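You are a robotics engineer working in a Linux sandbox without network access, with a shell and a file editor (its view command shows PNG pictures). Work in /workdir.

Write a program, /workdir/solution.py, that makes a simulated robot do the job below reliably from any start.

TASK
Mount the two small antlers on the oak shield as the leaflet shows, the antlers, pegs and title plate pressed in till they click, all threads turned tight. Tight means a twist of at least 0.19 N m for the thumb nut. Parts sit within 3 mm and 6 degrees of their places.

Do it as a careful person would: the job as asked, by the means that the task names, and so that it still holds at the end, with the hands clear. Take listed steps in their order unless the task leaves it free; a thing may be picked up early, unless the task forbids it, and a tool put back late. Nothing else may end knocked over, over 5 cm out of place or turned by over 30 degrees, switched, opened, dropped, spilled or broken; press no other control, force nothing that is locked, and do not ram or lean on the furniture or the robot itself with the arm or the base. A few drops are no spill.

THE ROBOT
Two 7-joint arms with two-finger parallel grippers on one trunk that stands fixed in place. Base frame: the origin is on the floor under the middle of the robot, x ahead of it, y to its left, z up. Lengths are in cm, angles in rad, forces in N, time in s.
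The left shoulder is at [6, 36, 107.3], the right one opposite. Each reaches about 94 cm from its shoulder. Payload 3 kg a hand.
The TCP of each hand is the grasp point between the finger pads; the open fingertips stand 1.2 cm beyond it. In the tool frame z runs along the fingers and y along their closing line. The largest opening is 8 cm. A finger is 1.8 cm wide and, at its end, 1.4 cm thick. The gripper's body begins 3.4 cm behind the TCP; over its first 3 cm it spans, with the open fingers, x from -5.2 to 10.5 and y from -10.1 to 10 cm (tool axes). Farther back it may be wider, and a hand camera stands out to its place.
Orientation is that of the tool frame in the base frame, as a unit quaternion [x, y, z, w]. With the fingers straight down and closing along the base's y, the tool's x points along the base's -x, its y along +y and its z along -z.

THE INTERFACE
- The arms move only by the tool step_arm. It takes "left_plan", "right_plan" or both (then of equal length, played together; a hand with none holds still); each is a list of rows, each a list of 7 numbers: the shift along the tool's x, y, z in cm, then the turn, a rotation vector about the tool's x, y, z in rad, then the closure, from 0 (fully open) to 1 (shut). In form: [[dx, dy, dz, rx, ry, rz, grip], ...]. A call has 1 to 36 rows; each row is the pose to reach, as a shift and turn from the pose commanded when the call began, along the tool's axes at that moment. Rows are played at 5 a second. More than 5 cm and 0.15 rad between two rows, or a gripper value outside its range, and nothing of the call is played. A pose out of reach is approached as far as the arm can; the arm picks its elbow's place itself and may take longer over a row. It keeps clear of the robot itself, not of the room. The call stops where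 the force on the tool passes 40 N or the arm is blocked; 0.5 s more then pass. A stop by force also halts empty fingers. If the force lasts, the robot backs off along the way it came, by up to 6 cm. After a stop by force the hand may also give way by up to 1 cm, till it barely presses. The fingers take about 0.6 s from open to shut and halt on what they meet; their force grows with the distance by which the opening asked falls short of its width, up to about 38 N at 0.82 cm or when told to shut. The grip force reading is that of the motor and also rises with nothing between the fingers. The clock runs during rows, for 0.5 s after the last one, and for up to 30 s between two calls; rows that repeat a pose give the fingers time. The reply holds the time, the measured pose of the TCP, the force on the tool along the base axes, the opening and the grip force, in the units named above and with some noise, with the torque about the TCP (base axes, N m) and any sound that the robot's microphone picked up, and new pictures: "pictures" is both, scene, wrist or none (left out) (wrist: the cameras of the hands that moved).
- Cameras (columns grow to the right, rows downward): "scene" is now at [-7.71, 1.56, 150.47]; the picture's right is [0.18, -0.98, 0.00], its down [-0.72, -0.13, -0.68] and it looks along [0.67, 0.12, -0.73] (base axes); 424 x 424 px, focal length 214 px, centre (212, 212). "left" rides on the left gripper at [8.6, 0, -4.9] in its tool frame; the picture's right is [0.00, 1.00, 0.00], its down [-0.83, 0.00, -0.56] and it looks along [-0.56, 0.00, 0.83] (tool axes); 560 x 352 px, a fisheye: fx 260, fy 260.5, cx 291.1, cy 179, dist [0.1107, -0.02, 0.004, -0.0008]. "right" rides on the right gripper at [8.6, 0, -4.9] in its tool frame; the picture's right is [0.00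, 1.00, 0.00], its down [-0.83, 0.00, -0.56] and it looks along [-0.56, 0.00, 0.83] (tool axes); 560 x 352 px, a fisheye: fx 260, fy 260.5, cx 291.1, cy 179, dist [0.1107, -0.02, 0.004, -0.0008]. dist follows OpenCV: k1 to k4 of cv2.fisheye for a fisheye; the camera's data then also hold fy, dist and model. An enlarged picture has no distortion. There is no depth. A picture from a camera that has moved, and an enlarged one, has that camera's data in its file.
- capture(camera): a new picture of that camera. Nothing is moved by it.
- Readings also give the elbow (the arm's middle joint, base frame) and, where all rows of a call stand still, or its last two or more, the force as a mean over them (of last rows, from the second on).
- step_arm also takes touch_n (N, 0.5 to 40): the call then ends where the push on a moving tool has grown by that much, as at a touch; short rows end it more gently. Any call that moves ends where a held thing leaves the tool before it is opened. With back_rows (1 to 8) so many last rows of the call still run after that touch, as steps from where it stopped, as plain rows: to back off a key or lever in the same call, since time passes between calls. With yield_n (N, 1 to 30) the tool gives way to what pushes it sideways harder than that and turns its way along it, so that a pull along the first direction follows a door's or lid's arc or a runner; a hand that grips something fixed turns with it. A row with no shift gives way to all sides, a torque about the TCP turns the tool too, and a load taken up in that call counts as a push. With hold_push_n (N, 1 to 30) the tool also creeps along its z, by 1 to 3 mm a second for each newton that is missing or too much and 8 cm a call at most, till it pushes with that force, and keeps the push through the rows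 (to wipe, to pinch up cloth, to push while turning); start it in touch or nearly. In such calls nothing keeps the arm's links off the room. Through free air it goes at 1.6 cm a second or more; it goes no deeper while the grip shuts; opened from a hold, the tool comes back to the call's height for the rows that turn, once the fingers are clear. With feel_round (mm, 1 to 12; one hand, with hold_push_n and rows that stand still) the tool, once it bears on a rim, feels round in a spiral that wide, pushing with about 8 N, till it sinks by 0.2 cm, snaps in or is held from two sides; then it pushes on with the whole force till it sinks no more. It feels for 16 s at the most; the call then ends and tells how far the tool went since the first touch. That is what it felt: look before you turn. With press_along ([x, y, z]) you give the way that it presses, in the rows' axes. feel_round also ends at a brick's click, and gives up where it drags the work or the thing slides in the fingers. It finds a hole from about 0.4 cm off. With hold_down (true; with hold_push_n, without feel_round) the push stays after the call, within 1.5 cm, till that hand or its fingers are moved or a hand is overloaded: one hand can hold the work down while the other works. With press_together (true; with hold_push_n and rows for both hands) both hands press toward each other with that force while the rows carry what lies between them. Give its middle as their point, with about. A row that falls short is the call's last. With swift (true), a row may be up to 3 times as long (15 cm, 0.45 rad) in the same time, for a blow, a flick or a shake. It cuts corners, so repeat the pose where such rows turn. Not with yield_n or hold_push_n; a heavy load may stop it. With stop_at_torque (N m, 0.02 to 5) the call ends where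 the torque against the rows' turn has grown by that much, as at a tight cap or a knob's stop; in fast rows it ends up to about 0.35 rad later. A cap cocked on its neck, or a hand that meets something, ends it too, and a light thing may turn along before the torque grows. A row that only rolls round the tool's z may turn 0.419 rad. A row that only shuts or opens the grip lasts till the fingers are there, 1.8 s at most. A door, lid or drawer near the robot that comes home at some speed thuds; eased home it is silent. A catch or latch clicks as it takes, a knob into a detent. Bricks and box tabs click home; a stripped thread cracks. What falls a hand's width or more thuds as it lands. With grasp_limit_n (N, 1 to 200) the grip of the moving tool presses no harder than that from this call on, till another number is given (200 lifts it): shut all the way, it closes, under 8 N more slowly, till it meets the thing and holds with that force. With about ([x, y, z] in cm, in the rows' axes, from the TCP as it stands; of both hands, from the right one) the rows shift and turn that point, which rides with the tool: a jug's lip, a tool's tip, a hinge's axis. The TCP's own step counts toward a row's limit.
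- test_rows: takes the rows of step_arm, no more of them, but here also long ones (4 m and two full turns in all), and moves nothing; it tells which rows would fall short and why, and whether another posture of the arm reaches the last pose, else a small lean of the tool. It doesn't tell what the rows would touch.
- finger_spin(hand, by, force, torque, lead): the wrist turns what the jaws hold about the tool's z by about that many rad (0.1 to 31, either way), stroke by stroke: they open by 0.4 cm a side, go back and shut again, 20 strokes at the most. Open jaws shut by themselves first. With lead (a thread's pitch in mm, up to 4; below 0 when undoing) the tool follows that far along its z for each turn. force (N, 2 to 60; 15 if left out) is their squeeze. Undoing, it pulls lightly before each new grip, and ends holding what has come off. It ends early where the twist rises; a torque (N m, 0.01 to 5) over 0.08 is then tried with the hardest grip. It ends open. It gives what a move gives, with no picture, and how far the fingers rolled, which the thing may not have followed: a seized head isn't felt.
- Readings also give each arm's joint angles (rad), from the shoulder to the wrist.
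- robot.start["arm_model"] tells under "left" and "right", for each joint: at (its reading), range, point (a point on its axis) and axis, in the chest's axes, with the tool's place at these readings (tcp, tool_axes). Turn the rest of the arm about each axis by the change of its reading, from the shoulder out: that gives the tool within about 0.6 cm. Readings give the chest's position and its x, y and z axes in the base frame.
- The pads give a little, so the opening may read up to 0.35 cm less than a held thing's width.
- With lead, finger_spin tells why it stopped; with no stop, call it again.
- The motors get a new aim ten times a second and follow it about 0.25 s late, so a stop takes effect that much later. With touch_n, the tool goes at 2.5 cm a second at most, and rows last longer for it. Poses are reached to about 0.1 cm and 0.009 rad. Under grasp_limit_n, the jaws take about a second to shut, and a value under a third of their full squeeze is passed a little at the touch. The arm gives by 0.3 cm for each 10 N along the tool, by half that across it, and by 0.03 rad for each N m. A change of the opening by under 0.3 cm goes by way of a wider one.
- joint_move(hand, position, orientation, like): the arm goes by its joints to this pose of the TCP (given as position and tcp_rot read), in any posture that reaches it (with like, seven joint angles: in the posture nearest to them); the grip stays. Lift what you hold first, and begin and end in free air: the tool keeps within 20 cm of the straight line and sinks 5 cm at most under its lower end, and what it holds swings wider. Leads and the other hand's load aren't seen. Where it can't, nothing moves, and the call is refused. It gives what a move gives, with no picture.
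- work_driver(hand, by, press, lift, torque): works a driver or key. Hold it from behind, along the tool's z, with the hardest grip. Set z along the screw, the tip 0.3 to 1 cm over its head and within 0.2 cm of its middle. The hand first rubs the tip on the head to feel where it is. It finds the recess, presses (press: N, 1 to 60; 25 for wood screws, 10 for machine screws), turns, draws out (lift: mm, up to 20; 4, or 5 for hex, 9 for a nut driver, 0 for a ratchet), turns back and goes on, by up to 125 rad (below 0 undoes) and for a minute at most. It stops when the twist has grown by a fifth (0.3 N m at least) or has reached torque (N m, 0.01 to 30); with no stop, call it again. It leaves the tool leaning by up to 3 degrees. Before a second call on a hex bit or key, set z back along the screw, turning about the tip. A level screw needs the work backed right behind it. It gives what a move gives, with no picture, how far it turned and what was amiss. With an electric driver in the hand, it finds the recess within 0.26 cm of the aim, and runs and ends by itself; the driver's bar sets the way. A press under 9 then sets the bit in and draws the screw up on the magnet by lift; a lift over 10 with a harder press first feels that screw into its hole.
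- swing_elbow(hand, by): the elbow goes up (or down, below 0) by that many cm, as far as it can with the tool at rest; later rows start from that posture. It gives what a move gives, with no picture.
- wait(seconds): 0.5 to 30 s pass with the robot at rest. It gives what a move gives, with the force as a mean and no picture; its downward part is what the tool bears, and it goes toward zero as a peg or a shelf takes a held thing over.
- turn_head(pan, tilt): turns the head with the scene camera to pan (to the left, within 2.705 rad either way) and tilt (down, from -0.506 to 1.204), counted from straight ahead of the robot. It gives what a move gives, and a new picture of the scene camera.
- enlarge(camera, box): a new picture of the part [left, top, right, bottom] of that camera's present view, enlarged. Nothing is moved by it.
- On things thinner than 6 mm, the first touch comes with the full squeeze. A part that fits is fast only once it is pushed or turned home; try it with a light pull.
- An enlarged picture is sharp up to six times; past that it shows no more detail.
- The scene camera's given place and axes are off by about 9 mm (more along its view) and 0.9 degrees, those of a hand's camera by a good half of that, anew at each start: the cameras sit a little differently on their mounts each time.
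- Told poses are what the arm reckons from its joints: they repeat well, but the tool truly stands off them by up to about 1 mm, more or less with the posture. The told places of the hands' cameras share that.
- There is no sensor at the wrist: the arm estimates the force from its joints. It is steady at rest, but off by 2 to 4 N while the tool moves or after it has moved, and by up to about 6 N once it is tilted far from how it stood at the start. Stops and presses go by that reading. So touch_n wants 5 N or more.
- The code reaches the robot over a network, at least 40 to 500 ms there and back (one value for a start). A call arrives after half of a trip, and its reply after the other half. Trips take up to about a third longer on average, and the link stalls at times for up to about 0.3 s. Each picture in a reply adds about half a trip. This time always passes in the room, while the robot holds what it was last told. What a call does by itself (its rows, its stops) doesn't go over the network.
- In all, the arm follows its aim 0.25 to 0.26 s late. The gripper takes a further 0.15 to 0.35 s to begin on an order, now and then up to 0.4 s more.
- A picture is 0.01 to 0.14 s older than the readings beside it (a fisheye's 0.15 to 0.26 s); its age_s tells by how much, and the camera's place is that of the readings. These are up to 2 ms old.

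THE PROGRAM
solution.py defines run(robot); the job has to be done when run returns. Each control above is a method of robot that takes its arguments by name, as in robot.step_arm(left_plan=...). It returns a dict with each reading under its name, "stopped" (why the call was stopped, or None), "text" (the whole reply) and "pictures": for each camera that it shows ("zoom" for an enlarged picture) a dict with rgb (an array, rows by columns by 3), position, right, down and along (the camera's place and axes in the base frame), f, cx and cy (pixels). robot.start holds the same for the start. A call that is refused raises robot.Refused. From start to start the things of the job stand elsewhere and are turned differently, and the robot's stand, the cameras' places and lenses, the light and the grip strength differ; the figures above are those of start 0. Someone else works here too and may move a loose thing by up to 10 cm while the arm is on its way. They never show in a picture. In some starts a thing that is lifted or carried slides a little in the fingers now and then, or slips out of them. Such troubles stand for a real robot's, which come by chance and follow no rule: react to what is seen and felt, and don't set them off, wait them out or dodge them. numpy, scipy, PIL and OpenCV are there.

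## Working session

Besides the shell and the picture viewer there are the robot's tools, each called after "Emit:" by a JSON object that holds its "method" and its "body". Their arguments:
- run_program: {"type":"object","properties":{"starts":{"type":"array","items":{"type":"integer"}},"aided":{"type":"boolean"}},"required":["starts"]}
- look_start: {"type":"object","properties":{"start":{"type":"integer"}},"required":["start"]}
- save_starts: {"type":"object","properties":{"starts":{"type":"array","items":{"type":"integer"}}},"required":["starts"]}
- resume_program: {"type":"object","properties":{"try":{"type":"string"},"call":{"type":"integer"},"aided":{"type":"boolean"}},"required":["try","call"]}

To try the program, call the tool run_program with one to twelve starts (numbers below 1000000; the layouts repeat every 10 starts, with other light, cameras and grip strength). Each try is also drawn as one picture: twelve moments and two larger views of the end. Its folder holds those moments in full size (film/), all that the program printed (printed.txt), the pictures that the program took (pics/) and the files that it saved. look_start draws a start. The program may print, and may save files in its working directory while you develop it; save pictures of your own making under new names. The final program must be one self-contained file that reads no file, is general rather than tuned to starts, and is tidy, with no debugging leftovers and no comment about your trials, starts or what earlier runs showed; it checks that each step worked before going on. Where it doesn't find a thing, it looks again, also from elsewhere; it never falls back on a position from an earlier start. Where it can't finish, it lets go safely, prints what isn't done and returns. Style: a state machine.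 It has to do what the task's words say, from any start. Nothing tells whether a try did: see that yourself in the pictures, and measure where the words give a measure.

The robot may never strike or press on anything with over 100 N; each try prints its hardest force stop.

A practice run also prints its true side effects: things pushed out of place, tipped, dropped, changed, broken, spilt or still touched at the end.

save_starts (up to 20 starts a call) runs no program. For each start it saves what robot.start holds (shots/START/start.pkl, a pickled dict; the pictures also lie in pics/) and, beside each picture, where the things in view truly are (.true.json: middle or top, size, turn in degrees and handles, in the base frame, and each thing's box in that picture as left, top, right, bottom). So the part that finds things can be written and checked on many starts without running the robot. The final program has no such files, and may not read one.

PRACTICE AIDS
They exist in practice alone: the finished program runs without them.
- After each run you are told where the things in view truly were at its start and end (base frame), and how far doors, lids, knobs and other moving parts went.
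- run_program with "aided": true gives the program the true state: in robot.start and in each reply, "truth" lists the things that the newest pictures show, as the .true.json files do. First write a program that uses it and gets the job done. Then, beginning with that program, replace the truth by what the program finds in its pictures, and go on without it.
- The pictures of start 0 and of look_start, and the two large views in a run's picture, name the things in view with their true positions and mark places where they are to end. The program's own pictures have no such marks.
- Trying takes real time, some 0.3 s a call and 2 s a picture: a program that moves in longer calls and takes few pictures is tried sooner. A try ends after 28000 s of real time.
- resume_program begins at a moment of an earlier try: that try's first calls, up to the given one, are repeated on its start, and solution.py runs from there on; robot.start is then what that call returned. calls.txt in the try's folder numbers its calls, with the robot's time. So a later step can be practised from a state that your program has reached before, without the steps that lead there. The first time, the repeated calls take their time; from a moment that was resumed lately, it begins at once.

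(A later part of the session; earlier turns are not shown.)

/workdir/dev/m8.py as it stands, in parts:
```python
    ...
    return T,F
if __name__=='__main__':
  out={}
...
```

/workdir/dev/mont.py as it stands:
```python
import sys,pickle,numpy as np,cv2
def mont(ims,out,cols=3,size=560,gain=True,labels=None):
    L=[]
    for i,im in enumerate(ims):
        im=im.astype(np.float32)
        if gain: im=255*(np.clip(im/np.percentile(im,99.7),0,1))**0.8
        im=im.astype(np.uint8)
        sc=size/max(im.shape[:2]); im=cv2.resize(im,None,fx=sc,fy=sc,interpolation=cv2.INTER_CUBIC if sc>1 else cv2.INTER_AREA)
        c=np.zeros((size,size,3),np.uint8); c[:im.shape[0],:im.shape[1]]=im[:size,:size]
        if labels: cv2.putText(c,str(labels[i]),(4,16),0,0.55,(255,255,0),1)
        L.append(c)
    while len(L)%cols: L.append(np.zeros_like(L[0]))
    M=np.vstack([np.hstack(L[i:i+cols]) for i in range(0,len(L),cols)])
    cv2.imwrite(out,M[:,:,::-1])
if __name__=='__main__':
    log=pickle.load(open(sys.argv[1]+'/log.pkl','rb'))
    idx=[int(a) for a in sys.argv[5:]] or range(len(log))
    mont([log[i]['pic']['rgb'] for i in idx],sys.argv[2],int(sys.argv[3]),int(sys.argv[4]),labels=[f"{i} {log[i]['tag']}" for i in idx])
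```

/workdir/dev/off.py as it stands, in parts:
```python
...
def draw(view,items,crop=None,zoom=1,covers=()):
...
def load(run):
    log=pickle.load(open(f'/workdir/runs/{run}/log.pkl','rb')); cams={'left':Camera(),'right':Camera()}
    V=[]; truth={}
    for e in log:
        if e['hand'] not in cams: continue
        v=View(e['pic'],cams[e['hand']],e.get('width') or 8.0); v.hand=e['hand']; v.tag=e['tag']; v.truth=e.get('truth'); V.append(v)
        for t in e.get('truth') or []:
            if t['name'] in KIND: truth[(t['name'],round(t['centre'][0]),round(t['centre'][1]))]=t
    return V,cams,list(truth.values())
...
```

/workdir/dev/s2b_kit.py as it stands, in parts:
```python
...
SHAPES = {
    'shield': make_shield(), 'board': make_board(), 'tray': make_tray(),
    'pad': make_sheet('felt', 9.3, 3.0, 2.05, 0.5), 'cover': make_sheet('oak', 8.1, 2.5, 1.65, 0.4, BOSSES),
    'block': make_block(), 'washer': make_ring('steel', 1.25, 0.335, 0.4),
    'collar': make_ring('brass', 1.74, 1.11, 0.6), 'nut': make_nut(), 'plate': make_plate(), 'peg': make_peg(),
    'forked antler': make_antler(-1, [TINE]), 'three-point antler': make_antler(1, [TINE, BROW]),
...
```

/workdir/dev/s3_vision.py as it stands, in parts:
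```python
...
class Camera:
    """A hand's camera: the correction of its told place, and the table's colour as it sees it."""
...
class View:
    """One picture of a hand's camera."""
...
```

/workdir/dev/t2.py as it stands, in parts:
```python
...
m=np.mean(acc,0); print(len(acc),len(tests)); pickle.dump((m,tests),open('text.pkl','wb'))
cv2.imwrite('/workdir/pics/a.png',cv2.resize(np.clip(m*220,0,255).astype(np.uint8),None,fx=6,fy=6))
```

```bash
cd /workdir; head -20 runs/016_start20/trace.txt; cat > dev/lg.py <<'E'
"""load a debug log"""
from off import *
def getlog(run):
    log=pickle.load(open(f'/workdir/runs/{run}/log.pkl','rb')); S=pickle.load(open(f'/workdir/runs/{run}/snap.pkl','rb')); cams={'left':Camera(),'right':Camera()}
    if S:
        for h,(fx,tb) in zip(cams,S[min(S)]['cams']): cams[h].fix,cams[h].table=fx,tb
    def view(e):
        p=dict(e['pic']); p['rgb']=cv2.imdecode(p['rgb'],1); v=View(p,cams[e['hand']],e['width']); v.e=e; return v
    return log,S,cams,view
if __name__=='__main__':
    log,S,cams,view=getlog(sys.argv[1]); a,b=int(sys.argv[2]),int(sys.argv[3]); cols=int(sys.argv[4]) if len(sys.argv)>4 else 3; z=float(sys.argv[5]) if len(sys.argv)>5 else 1
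    ims=[]
    for e in log:
        if a<=e['n']<=b:
            v=view(e); last={}
            for f in e['fits']:
                if f[0] not in last or f[3]>last[f[0]][3] : last[f[0]]=f
            im=draw(v,[(SHAPES[k],f[2]) for k,f in last.items()],zoom=z)
            cv2.putText(im,f"{e['n']} {e['tag']}",(4,16),0,.55,(255,255,0),1); ims.append(im)
    while len(ims)%cols: ims.append(0*ims[0])
    cv2.imwrite('/workdir/pics/a.png',np.vstack([np.hstack(ims[i:i+cols]) for i in range(0,len(ims),cols)])[...,::-1])
E
cd dev; python3 lg.py 016_start20 0 14
```

```text
   0 == pad.survey tries 0 t 0.0
  14       multi shield m0.14 s1.00 [71.74 25.51 74.  ] [-0.01  0.    1.  ] 60
  14       multi shield m0.18 s1.00 [69.3 28.4 74. ] [-0.  0.  1.] 177
  14       multi shield m0.17 s1.00 [71.62 25.57 74.  ] [-0. -0.  1.] 66
  14       multi shield m0.20 s1.00 [67.85 25.62 74.  ] [-0. -0.  1.] -11
  14 PRINT survey: no shield is to be seen
  14 == pad.recover tries 1 t None
  14 == pad.survey tries 1 t None
  28       multi shield m0.18 s1.00 [67.72 28.17 74.  ] [0.01 0.   1.  ] -177
  28       multi shield m0.22 s1.00 [67.58 24.84 74.  ] [-0.  0.  1.] -11
  28       multi shield m0.16 s1.00 [66.4  26.23 74.  ] [ 0. -0.  1.] -88
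  28       multi shield m0.15 s1.00 [66.7  25.95 74.  ] [ 0. -0.  1.] -72
  28 PRINT survey: no shield is to be seen
  28 == pad.recover tries 2 t None
  28 == pad.survey tries 2 t None
  42       multi shield m0.14 s1.00 [67.55 27.09 74.  ] [-0. -0.  1.] -93
  42       multi shield m0.17 s1.00 [66.74 26.41 74.  ] [-0. -0.  1.] -71
  42       multi shield m0.16 s1.00 [67.46 27.83 74.  ] [0. 0. 1.] -104
  42       multi shield m0.14 s1.00 [67.99 27.99 74.  ] [0. 0. 1.] -123
  42 PRINT survey: no shield is to be seen
```

View /workdir/pics/a.png

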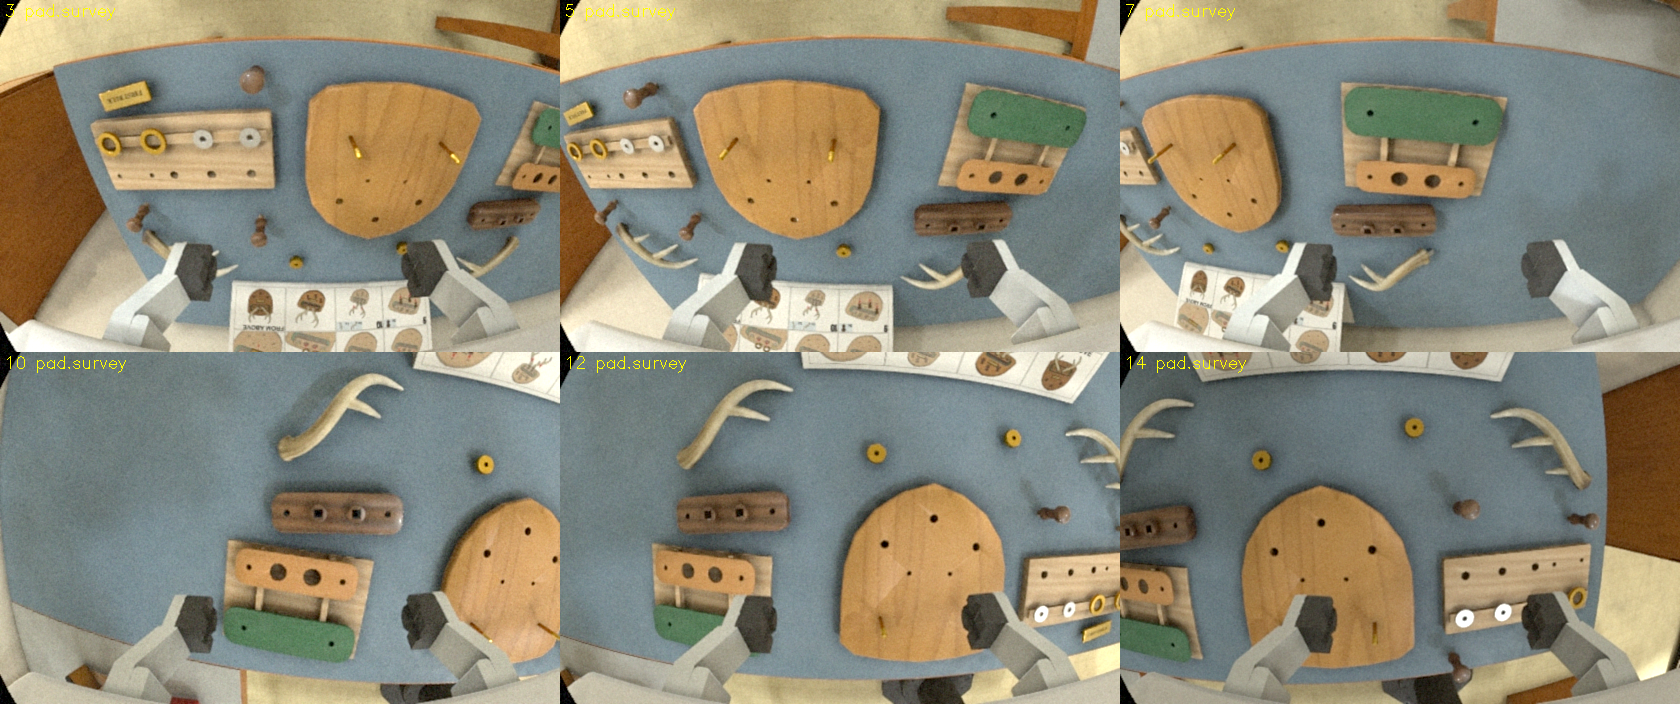

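```bash
cd /workdir/dev && wc -l *.py && cat s1_base.py s2_shapes.py s2b_kit.py
```

```text
    20 ba1.py
    27 c1.py
    15 c2.py
    14 c3.py
    12 c4.py
    69 cal7.py
    15 cal7b.py
    27 cal7c.py
    71 dbg.py
    22 e1.py
    22 e10.py
    16 e11.py
    19 e12.py
    20 e2.py
    22 e3.py
    42 e4.py
    32 e5.py
    33 e6.py
     7 e7.py
    45 e8.py
    19 e9.py
    21 lg.py
    60 lib0.py
     5 lm.py
    28 m1.py
    10 m2.py
    44 m3.py
    62 m4.py
    18 m5.py
    16 m6.py
     7 m7.py
    20 m8.py
    15 maps.py
    11 mk.py
    18 mont.py
    46 off.py
    17 p1.py
    12 p2.py
    23 p3.py
    27 p4.py
    11 p5.py
    64 pr.py
    84 s1_base.py
   201 s2_shapes.py
   169 s2b_kit.py
   274 s3_vision.py
   100 s3b_scan.py
   133 s4_arm.py
   293 s5_plan.py
   218 s6_bench.py
   398 s7_job.py
    18 t1.py
    16 t2.py
    12 t3.py
    35 t4.py
    13 t5.py
    36 t6.py
    22 t7.py
    10 t8.py
     8 t9.py
    45 xlib.py
  3189 total
from functools import cached_property, lru_cache
from itertools import islice, product

import numpy as np
import cv2
from numpy.linalg import norm
from scipy.interpolate import CubicSpline
from scipy.ndimage import distance_transform_edt, maximum_filter
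from scipy.optimize import least_squares
from scipy.spatial import ConvexHull
from scipy.spatial.transform import Rotation

# ---------------------------------------------------------------- geometry

UP = np.array([0.0, 0.0, 1.0])
DOWN = np.diag([-1.0, 1.0, -1.0])


def unit(v):
    v = np.asarray(v, float)
    return v / np.maximum(norm(v, axis=-1, keepdims=True), 1e-12)


def rot(x=0.0, y=0.0, z=0.0):
    return cv2.Rodrigues(np.array([x, y, z], float))[0]


def rotvec(R):
    return Rotation.from_matrix(R).as_rotvec()


def frame(p=(0, 0, 0), R=np.eye(3)):
    T = np.eye(4)
    T[:3, :3], T[:3, 3] = R, p
    return T


def flat(x, y, z, yaw=0.0):
    return frame((x, y, z), rot(z=yaw))


def twist(v):
    return frame(v[:3], rot(*v[3:]))


def inv(T):
    return frame(-T[:3, :3].T @ T[:3, 3], T[:3, :3].T)


def apply(T, P):
    return np.asarray(P, float) @ T[:3, :3].T + T[:3, 3]


def shifted(T, d):
    return frame(T[:3, 3] + np.asarray(d, float), T[:3, :3])


def yaw_of(T):
    return float(np.arctan2(T[1, 0], T[0, 0]))


def tilt_of(T):
    return float(np.arccos(np.clip(T[2, 2], -1, 1)))


def lying(T, z):
    """The pose T made level at the height z."""
    return flat(T[0, 3], T[1, 3], z, yaw_of(T))


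def wrap(a):
    return (a + np.pi) % (2 * np.pi) - np.pi


def swing(a, b):
    """The smallest rotation that takes direction a to direction b."""
    axis = np.cross(a, b)
    return rot(*(unit(axis) * np.arctan2(norm(axis), np.dot(a, b))))


def gap(A, B):
    """Distance and angle between two poses."""
    return norm(A[:3, 3] - B[:3, 3]), norm(rotvec(A[:3, :3].T @ B[:3, :3]))


# ---------------------------------------------------------------- shapes

def circle(r, x=0.0, y=0.0, n=32):
    a = np.arange(n) * 2 * np.pi / n
    return np.c_[x + r * np.cos(a), y + r * np.sin(a)]


def oblong(a, b, r=0.0, x=0.0, y=0.0):
    """Outline of a rectangle with half sides a and b and corners of radius r."""
    points = []
    for k, (sx, sy) in enumerate([(1, 1), (-1, 1), (-1, -1), (1, -1)]):
        for t in (np.linspace(0, 1, 7) if r else [0.5]):
            angle = (k + t) * np.pi / 2
            points.append((x + sx * (a - r) + r * np.cos(angle), y + sy * (b - r) + r * np.sin(angle)))
    return np.array(points)


def along(outline, step, least=20):
    """Evenly spread points on a closed outline, and the directions there."""
    a = np.asarray(outline, float)
    d = np.roll(a, -1, 0) - a
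    length = norm(d, axis=1)
    ends = np.cumsum(length)
    n = max(least, int(ends[-1] / step))
    s = (np.arange(n) + 0.5) * ends[-1] / n
    k = np.searchsorted(ends, s)
    return a[k] + d[k] * (1 - (ends[k] - s) / length[k])[:, None], unit(d[k])


def grid(low, high, step):
    return np.stack(np.meshgrid(*[np.arange(a, b, step) for a, b in zip(low, high)], indexing='ij'), -1)


def spread(rows, n):
    """At most n of the rows, evenly taken."""
    return rows if len(rows) <= n else rows[(np.arange(n) * 0.618034 % 1 * len(rows)).astype(int)]


def level(points, z):
    points = np.reshape(points, (-1, 2))
    return np.c_[points, np.full(len(points), float(z))]


class Shape:
    """What a kind of thing looks like and what room it takes, in its own frame."""

    def __init__(self, colour=None, turns=1):
        self.colour = colour
        self.turns = turns                  # how many turns about its z look alike; 0 if it is round
        self.edges = np.zeros((0, 13))      # point, tangent, both faces' normals, weight
        self.rings = np.zeros((0, 9))       # middle, axis, radius, slope, weight
        self.balls = np.zeros((0, 4))       # solid spheres, which hide its own edges behind them
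        self.pieces = []                    # surface points of its convex pieces
        self.openings = []                  # outlines of the holes that one sees through
        self.ups = [UP]                     # its directions that can point up when it lies, the usual one first

    @cached_property
    def body(self):
        return np.vstack(self.pieces)

    @cached_property
    def middle(self):
        return (self.body.min(0) + self.body.max(0)) / 2

    @cached_property
    def radius(self):
        return float(norm(self.body - self.middle, axis=1).max())

    @cached_property
    def hulls(self):
        """The corners and the bounding planes of each piece."""
        hulls = [ConvexHull(piece) for piece in self.pieces]
        return [(h.points[h.vertices], np.unique(h.equations.round(3), axis=0)) for h in hulls]

    def rim(self, outline, z, face=1, weight=1.0, step=0.3):
        """The upper (face 1) or lower (face -1) edge of an upright wall."""
        p, t = along(outline, step)
        n = len(p)
        rows = np.c_[level(p, z), level(t, 0), np.tile(UP * face, (n, 1)),
                     level(t[:, ::-1] * [1, -1], 0), np.full(n, weight)]
        self.edges = np.vstack([self.edges, rows])

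    def hole(self, outline, z, weight=1.0, step=0.15, face=1):
        self.rim(outline[::-1], z, face, weight, step)

    def line(self, a, b, first, second, weight=1.0, n=16):
        a, b = np.array(a, float), np.array(b, float)
        p = a + np.linspace(0.06, 0.94, n)[:, None] * (b - a)
        self.edges = np.vstack([self.edges, np.c_[p, np.tile(np.r_[unit(b - a), first, second, weight], (n, 1))]])

    def prism(self, outline, low, high, step=0.7):
        wall = np.vstack([along(outline, step, 8)[0], outline[::1 + len(outline) // 20]])
        cap = [p for p in grid(wall.min(0) + step, wall.max(0), 1.4 * step).reshape(-1, 2)
               if cv2.pointPolygonTest(outline.astype(np.float32), tuple(map(float, p)), False) > 0]
        levels = np.linspace(low, high, 2 + int((high - low) / step))
        self.pieces.append(np.vstack([level(wall, z) for z in levels] + [level(cap, high)]))

    def lathe(self, profile, x=0.0, y=0.0, weight=1.0, step=0.15):
        """The side of an upright turned shape with a profile of (height, radius)."""
        for (z0, r0), (z1, r1) in zip(profile[:-1], profile[1:]):
            n = int(round((z1 - z0) / step))
            for t in (np.arange(n) + 0.5) / max(n, 1):
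                row = [x, y, z0 + t * (z1 - z0), 0, 0, 1, r0 + t * (r1 - r0), (r1 - r0) / (z1 - z0), weight]
                self.rings = np.vstack([self.rings, row])

    def tube(self, knots, weight=1.0, each=6):
        """A smooth tapering tube through knots of (x, y, z, radius)."""
        spline = CubicSpline(np.arange(len(knots)), np.asarray(knots, float))
        s = np.linspace(0, len(knots) - 1, each * (len(knots) - 1) + 1)
        p, d = spline(s), spline(s, 1)
        speed = norm(d[:, :3], axis=1)
        self.rings = np.vstack([self.rings, np.c_[p[:, :3], unit(d[:, :3]), p[:, 3], d[:, 3] / speed,
                                                  np.full(len(s), weight)]])
        self.balls = np.vstack([self.balls, p])
        for k in range(0, len(s) - 1, each):
            self.pieces.append(np.vstack([q[:3] + q[3] * level(circle(1, n=8), 0) @ swing(UP, unit(t[:3])).T
                                          for q, t in zip(p[k:k + each + 1:2], d[k::2])]))

    def contour(self, eye):
        """Points and tangents of the edges seen from eye, with weights that are 0 where hidden."""
        e, r = self.edges, self.rings
        view = unit(eye - e[:, :3])
        seen = np.maximum((view * e[:, 6:9]).sum(1), (view * e[:, 9:12]).sum(1)) > 0.06
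        points, tangents, weights = [e[:, :3]], [e[:, 3:6]], [e[:, 12] * seen]
        w = eye - r[:, :3]
        height = (w * r[:, 3:6]).sum(1)
        across = w - height[:, None] * r[:, 3:6]
        cos = (r[:, 6] + r[:, 7] * height) / np.maximum(norm(across, axis=1), 1e-6)
        seen, cos = np.abs(cos) < 0.97, np.clip(cos, -1, 1)[:, None]
        u = unit(across)
        for side in (-1, 1):
            out = cos * u + side * np.sqrt(1 - cos ** 2) * np.cross(r[:, 3:6], u)
            p = r[:, :3] + r[:, 6:7] * out
            points.append(p)
            tangents.append(unit(np.cross(out - r[:, 7:8] * r[:, 3:6], eye - p)))
            weights.append(r[:, 8] * seen)
        points, tangents, weights = np.vstack(points), np.vstack(tangents), np.concatenate(weights)
        if len(self.balls):
            to = self.balls[:, :3] - eye
            rays = points - eye
            far = norm(rays, axis=1, keepdims=True)
            depth = (rays / far) @ to.T
            miss = (to ** 2).sum(1) - depth ** 2 + np.maximum(depth - far, 0) ** 2
            weights = weights * ~(miss < (0.9 * self.balls[:, 3]) ** 2).any(1)
        return points, tangents, weights

    def pierce(self, points, rays, margin=0.0):
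        """The shares of their lengths at which rays from the points enter and leave it; 1 and 0 if they miss."""
        first, last = np.ones(len(points)), np.zeros(len(points))
        t = np.clip(((self.middle - points) * rays).sum(1) / (rays ** 2).sum(1), 0, 1)
        near = np.flatnonzero(norm(points + t[:, None] * rays - self.middle, axis=1) < self.radius + margin)
        for _, planes in self.hulls if len(near) else ():
            rate = rays[near] @ planes[:, :3].T + 1e-9
            cut = (margin - planes[:, 3] - points[near] @ planes[:, :3].T) / rate
            enter, leave = np.where(rate < 0, cut, 0).max(1), np.where(rate > 0, cut, 1).min(1)
            hit = enter < leave
            first[near[hit]] = np.minimum(first[near[hit]], enter[hit])
            last[near[hit]] = np.maximum(last[near[hit]], leave[hit])
        return first, last

    def hides(self, T, points, eye, margin):
        """Which of the points it hides from eye when it stands at T."""
        first, last = self.pierce(apply(inv(T), points), (eye - points) @ T[:3, :3], margin)
        return first < last

    def heights(self, T, xy, margin=0.0):
        """The heights of its underside and its top over places xy; high and low where it is not."""
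        low, tall = -20.0, 200.0
        first, last = self.pierce(apply(inv(T), level(xy, low)), np.tile(tall * T[2, :3], (len(xy), 1)), margin)
        return low + tall * first, low + tall * last

    def alike(self, T):
        """The poses that look the same as T."""
        n = self.turns or 24
        return [T @ flat(0, 0, 0, 2 * np.pi * k / n) for k in range(n)]

    def apart(self, A, B):
        """How far its points lie apart between two poses, as far as one can tell."""
        points = spread(self.body, 12)
        return min(norm(apply(A, points) - apply(T, points), axis=1).max() for T in self.alike(B))

    def resting(self, up):
        """Its pose on a support at height 0 when its own direction up points upward."""
        R = swing(unit(up), UP) if up[2] > -0.999 else DOWN
        return frame((0, 0, -(self.body @ R[2]).min()), R)

    def stencil(self, T):
        """Points on its top with the height of its underside there, and points just beside it."""
        body = apply(T, self.body)
        low, high = body.min(0)[:2] - 1.3, body.max(0)[:2] + 1.3
        xy = grid(low, high, 0.15)
        under, top = (h.reshape(xy.shape[:2]) for h in self.heights(T, xy.reshape(-1, 2)))
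        mask = top > under
        for outline in self.openings if T[2, 2] ** 2 > 0.9 else ():
            outline = apply(T, outline)[:, :2]
            mask &= norm(xy - outline.mean(0), axis=2) > norm(outline[0] - outline.mean(0))
        away, nearest = distance_transform_edt(~mask, 0.15, return_indices=True)
        inner = np.dstack([xy, top, under])[distance_transform_edt(mask, 0.15) > 0.25]
        outer = np.dstack([xy, maximum_filter(top, 5)[tuple(nearest)]])[(away > 0.45) & (away < 0.8)]
        return spread(inner, 70), spread(outer, 50)
# ---------------------------------------------------------------- the kit, in cm

TABLE = 74.0
FACE = 2.0
STUDS = [(-6.2, 6.3), (6.2, 6.3)]
STUD_TOP = 7.0
THREAD = 0.6        # how far a nut has to be screwed down
PEG_HOLES = [(-6.2, -3.7), (6.2, -3.7), (0.0, -7.2)]
PLATE_HOLES = [(-2.8, 0.0), (2.8, 0.0)]
BOSSES = [(-2.25, 0.0), (2.25, 0.0)]
SHIELD_HALF = [(0, -11.7), (4.1, -10.3), (7.5, -8.0), (9.9, -4.8), (11.15, -1.0), (11.45, 4.0),
               (11.45, 10.2), (9.5, 12.0), (4.0, 12.9), (0, 13.2)]
PEG_PROFILE = [(0.0, 0.48), (1.2, 0.48), (1.21, 0.9), (1.8, 0.9), (2.25, 0.63), (4.1, 0.66),
               (4.6, 1.2), (5.4, 1.2), (5.65, 0.95), (5.8, 0.4)]
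BEAM = [(0.0, 0.0, 1.0, 1.2), (0.12, 0.25, 1.98, 1.1), (0.91, 0.98, 3.57, 1.05), (2.58, 2.45, 4.98, 0.97),
        (5.04, 4.7, 6.04, 0.93), (7.22, 8.27, 7.0, 0.75), (6.81, 11.9, 8.21, 0.48), (6.1, 13.4, 8.8, 0.17)]
TINE = [(4.2, 6.45, 6.6, 0.6), (3.5, 8.2, 6.9, 0.45), (2.66, 10.09, 7.09, 0.17)]
BROW = [(0.8, 2.7, 4.5, 0.55), (0.4, 3.9, 4.9, 0.42), (0.1, 5.1, 5.0, 0.17)]
TENON = (0.48, 1.85)
LETTERING = np.array([[' .:+#'.index(shade) for shade in row] for row in (     # on the plate, in cells of 1 by 1.5 mm
    '  .......  ...    ..   ....                              ',
    ' .++:::+#+:#++++:++::::+#+:. .+++#::++..:.:+:...:++::.   ',
    ' .##:..+#::##+#+:+#+:..:#:.   +#+#+:#+....+#:   .###+.   ',
    ' .##:..+#::####+.::++:.:#:    +#:+#:##:...+#:   .####+.  ',
    ' .++...:+::++:++:::::..:+:.  .:+:++.:++::..::::.:++::+:  ',
    '                  ..                                     ')], np.float32)


def make_shield():
    s = Shape('oak')
    outline = np.array(SHIELD_HALF + [(-x, y) for x, y in SHIELD_HALF[-2:0:-1]])
    s.rim(outline, FACE, step=0.4)
    s.rim(outline, 0.0, -1, 0.3, 0.8)
    for x, y in PEG_HOLES:
        s.hole(circle(0.52, x, y), FACE)
    for x, y in PLATE_HOLES:
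        s.hole(circle(0.26, x, y), FACE, 0.6)
    s.prism(outline, 0, FACE, 1.0)
    for x, y in STUDS:
        s.lathe([(FACE + 0.2, 0.3), (STUD_TOP - 0.1, 0.3)], x, y, 0.7, 0.2)
        s.prism(circle(0.3, x, y, 8), FACE, STUD_TOP)
    return s


def make_sheet(colour, a, b, r, thick, windows=()):
    s = Shape(colour, 2)
    outline = oblong(a, b, r)
    s.rim(outline, thick)
    s.rim(outline, 0.0, -1, 0.4, 0.5)
    for x, _ in STUDS:
        s.hole(circle(0.355, x), thick, 2.0, 0.08)
    for x, _ in windows:
        s.hole(circle(1.13, x), thick, 1.0, 0.2)
    s.prism(outline, 0, thick)
    return s


def make_block():
    s = Shape('walnut', 2)
    outline = oblong(8.08, 2.48, 1.65)
    s.rim(outline, 2.36, 1, 0.6)
    s.rim(outline, 0.15, -1, 0.3, 0.5)
    for x, _ in STUDS:
        s.hole(circle(0.35, x), 2.4, 2.0, 0.08)
    for x, _ in BOSSES:
        s.hole(oblong(0.52, 0.52, 0, x), 3.55, 2.0, 0.12)
        s.prism(circle(1.05, x), 2.4, 3.55)
    s.prism(outline, 0, 2.4)
    s.ups += [(0, 1, 0), -UP]
    return s


def make_ring(colour, outer, inner, thick):
    s = Shape(colour, 0)
    s.rim(circle(outer, n=64), thick, step=0.12)
    s.rim(circle(outer, n=64), 0.0, -1, 0.25, 0.15)
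    s.hole(circle(inner, n=48), thick, step=0.1)
    s.prism(circle(outer), 0, thick)
    s.openings.append(level(circle(inner), thick))
    return s


def make_nut():
    s = Shape('brass', 0)
    s.rim(circle(1.17, n=64), 1.6, step=0.12)
    s.rim(circle(1.2, n=64), 0.62, -1, 0.6, 0.15)
    s.hole(circle(0.3), 1.6, 1.5, 0.07)
    s.lathe([(0.65, 1.21), (1.5, 1.21)], weight=0.6)
    s.prism(circle(1.22), 0.6, 1.6)
    s.prism(circle(0.7), 0, 0.6)
    s.ups += [(0, 0.77, 0.64), (0, 1, 0), -UP]
    return s


def make_plate():
    s = Shape('gilt', 2)
    s.rim(oblong(3.59, 1.19), 1.7, step=0.12)
    s.prism(oblong(3.6, 1.2), 1.2, 1.7)
    for x, _ in PLATE_HOLES:
        s.prism(circle(0.22, x, 0, 8), 0, 1.2)
    s.ups += [(0, 0.775, 0.632), (0, -0.775, 0.632), -UP]
    return s


def make_peg():
    s = Shape('walnut', 0)
    s.lathe(PEG_PROFILE, step=0.1)
    s.rim(circle(0.48), 0.0, -1, 1.0, 0.1)
    s.rim(circle(0.9), 1.2, -1, 1.0, 0.15)
    s.rim(circle(1.2), 4.6, -1, 0.6, 0.2)
    s.rim(circle(1.17), 5.5, 1, 0.2, 0.2)
    s.balls = np.array([(0, 0, z, r) for z, r in ((1.7, 0.75), (2.3, 0.63), (2.9, 0.64), (3.5, 0.65), (4.1, 0.7))]
                       + [(x, y, 5.0, 0.55) for x, y in circle(0.62, n=12)]
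                       + [(x, y, 1.5, 0.32) for x, y in circle(0.58, n=14)] + [(0, 0, 5.0, 0.85)])
    for r, low, high in ((0.48, 0, 1.2), (0.9, 1.2, 2.0), (0.66, 2.0, 4.4), (1.2, 4.4, 5.7)):
        s.prism(circle(r, n=12), low, high)
    s.ups += [(0, 0.996, 0.088)]
    return s


def make_antler(side, tines):
    """side is 1 for the antler that spreads toward its own +x, -1 for its mirror image."""
    s = Shape('bone')
    for knots in [BEAM] + tines:
        s.tube(np.array(knots) * [side, 1, 1, 1])
    h, length = TENON
    sides = [np.array(n, float) for n in ((1, 0, 0), (0, 1, 0), (-1, 0, 0), (0, -1, 0))]
    for a, b in zip(sides, sides[1:] + sides[:1]):
        corner = h * (a + b)
        s.line(corner - length * UP, corner, a, b, 2.0, 20)
        s.line(corner - length * UP, h * (a - b) - length * UP, a, -UP, 2.0, 10)
    s.balls = np.vstack([s.balls, [(x, y, 0.25, 0.45) for x, y in circle(1.15, n=20)]])
    s.prism(oblong(h, h), -length, 0)
    s.prism(circle(1.55), 0, 0.7)
    s.ups = [(x * side, y, z) for x, y, z in ((0.284, -0.673, 0.683), (0.75, -0.56, 0.33), (0.38, 0.16, -0.91),
                                              (-0.05, 0.56, -0.83), (-0.68, 0.72, -0.1))]
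    return s


def make_board():
    s = Shape('pine')
    outline = oblong(12.5, 5.5, 0.4)
    s.rim(outline, 1.6, step=0.4)
    s.rim(outline, 0.0, -1, 0.3, 0.8)
    for x, r in ((-9.5, 0.57), (-4.0, 0.57), (1.5, 0.57), (5.0, 0.33), (10.6, 0.33)):
        s.hole(circle(r, x, 3.0), 1.6)
    s.prism(outline, 0, 1.6)
    s.prism(oblong(12.0, 0.7, 0, 0, -2.8), 1.6, 2.3)
    return s


def make_tray():
    s = Shape('pine', 2)
    s.rim(oblong(10.0, 7.5), 0.4, step=0.4)
    s.prism(oblong(10.0, 7.5), 0, 0.4)
    for x in (-4.5, 4.5):
        s.rim(oblong(0.4, 7.5, 0, x), 1.6, 1, 0.5)
        s.prism(oblong(0.4, 7.5, 0, x), 0.4, 1.6)
    return s


SHAPES = {
    'shield': make_shield(), 'board': make_board(), 'tray': make_tray(),
    'pad': make_sheet('felt', 9.3, 3.0, 2.05, 0.5), 'cover': make_sheet('oak', 8.1, 2.5, 1.65, 0.4, BOSSES),
    'block': make_block(), 'washer': make_ring('steel', 1.25, 0.335, 0.4),
    'collar': make_ring('brass', 1.74, 1.11, 0.6), 'nut': make_nut(), 'plate': make_plate(), 'peg': make_peg(),
    'forked antler': make_antler(-1, [TINE]), 'three-point antler': make_antler(1, [TINE, BROW]),
}
```

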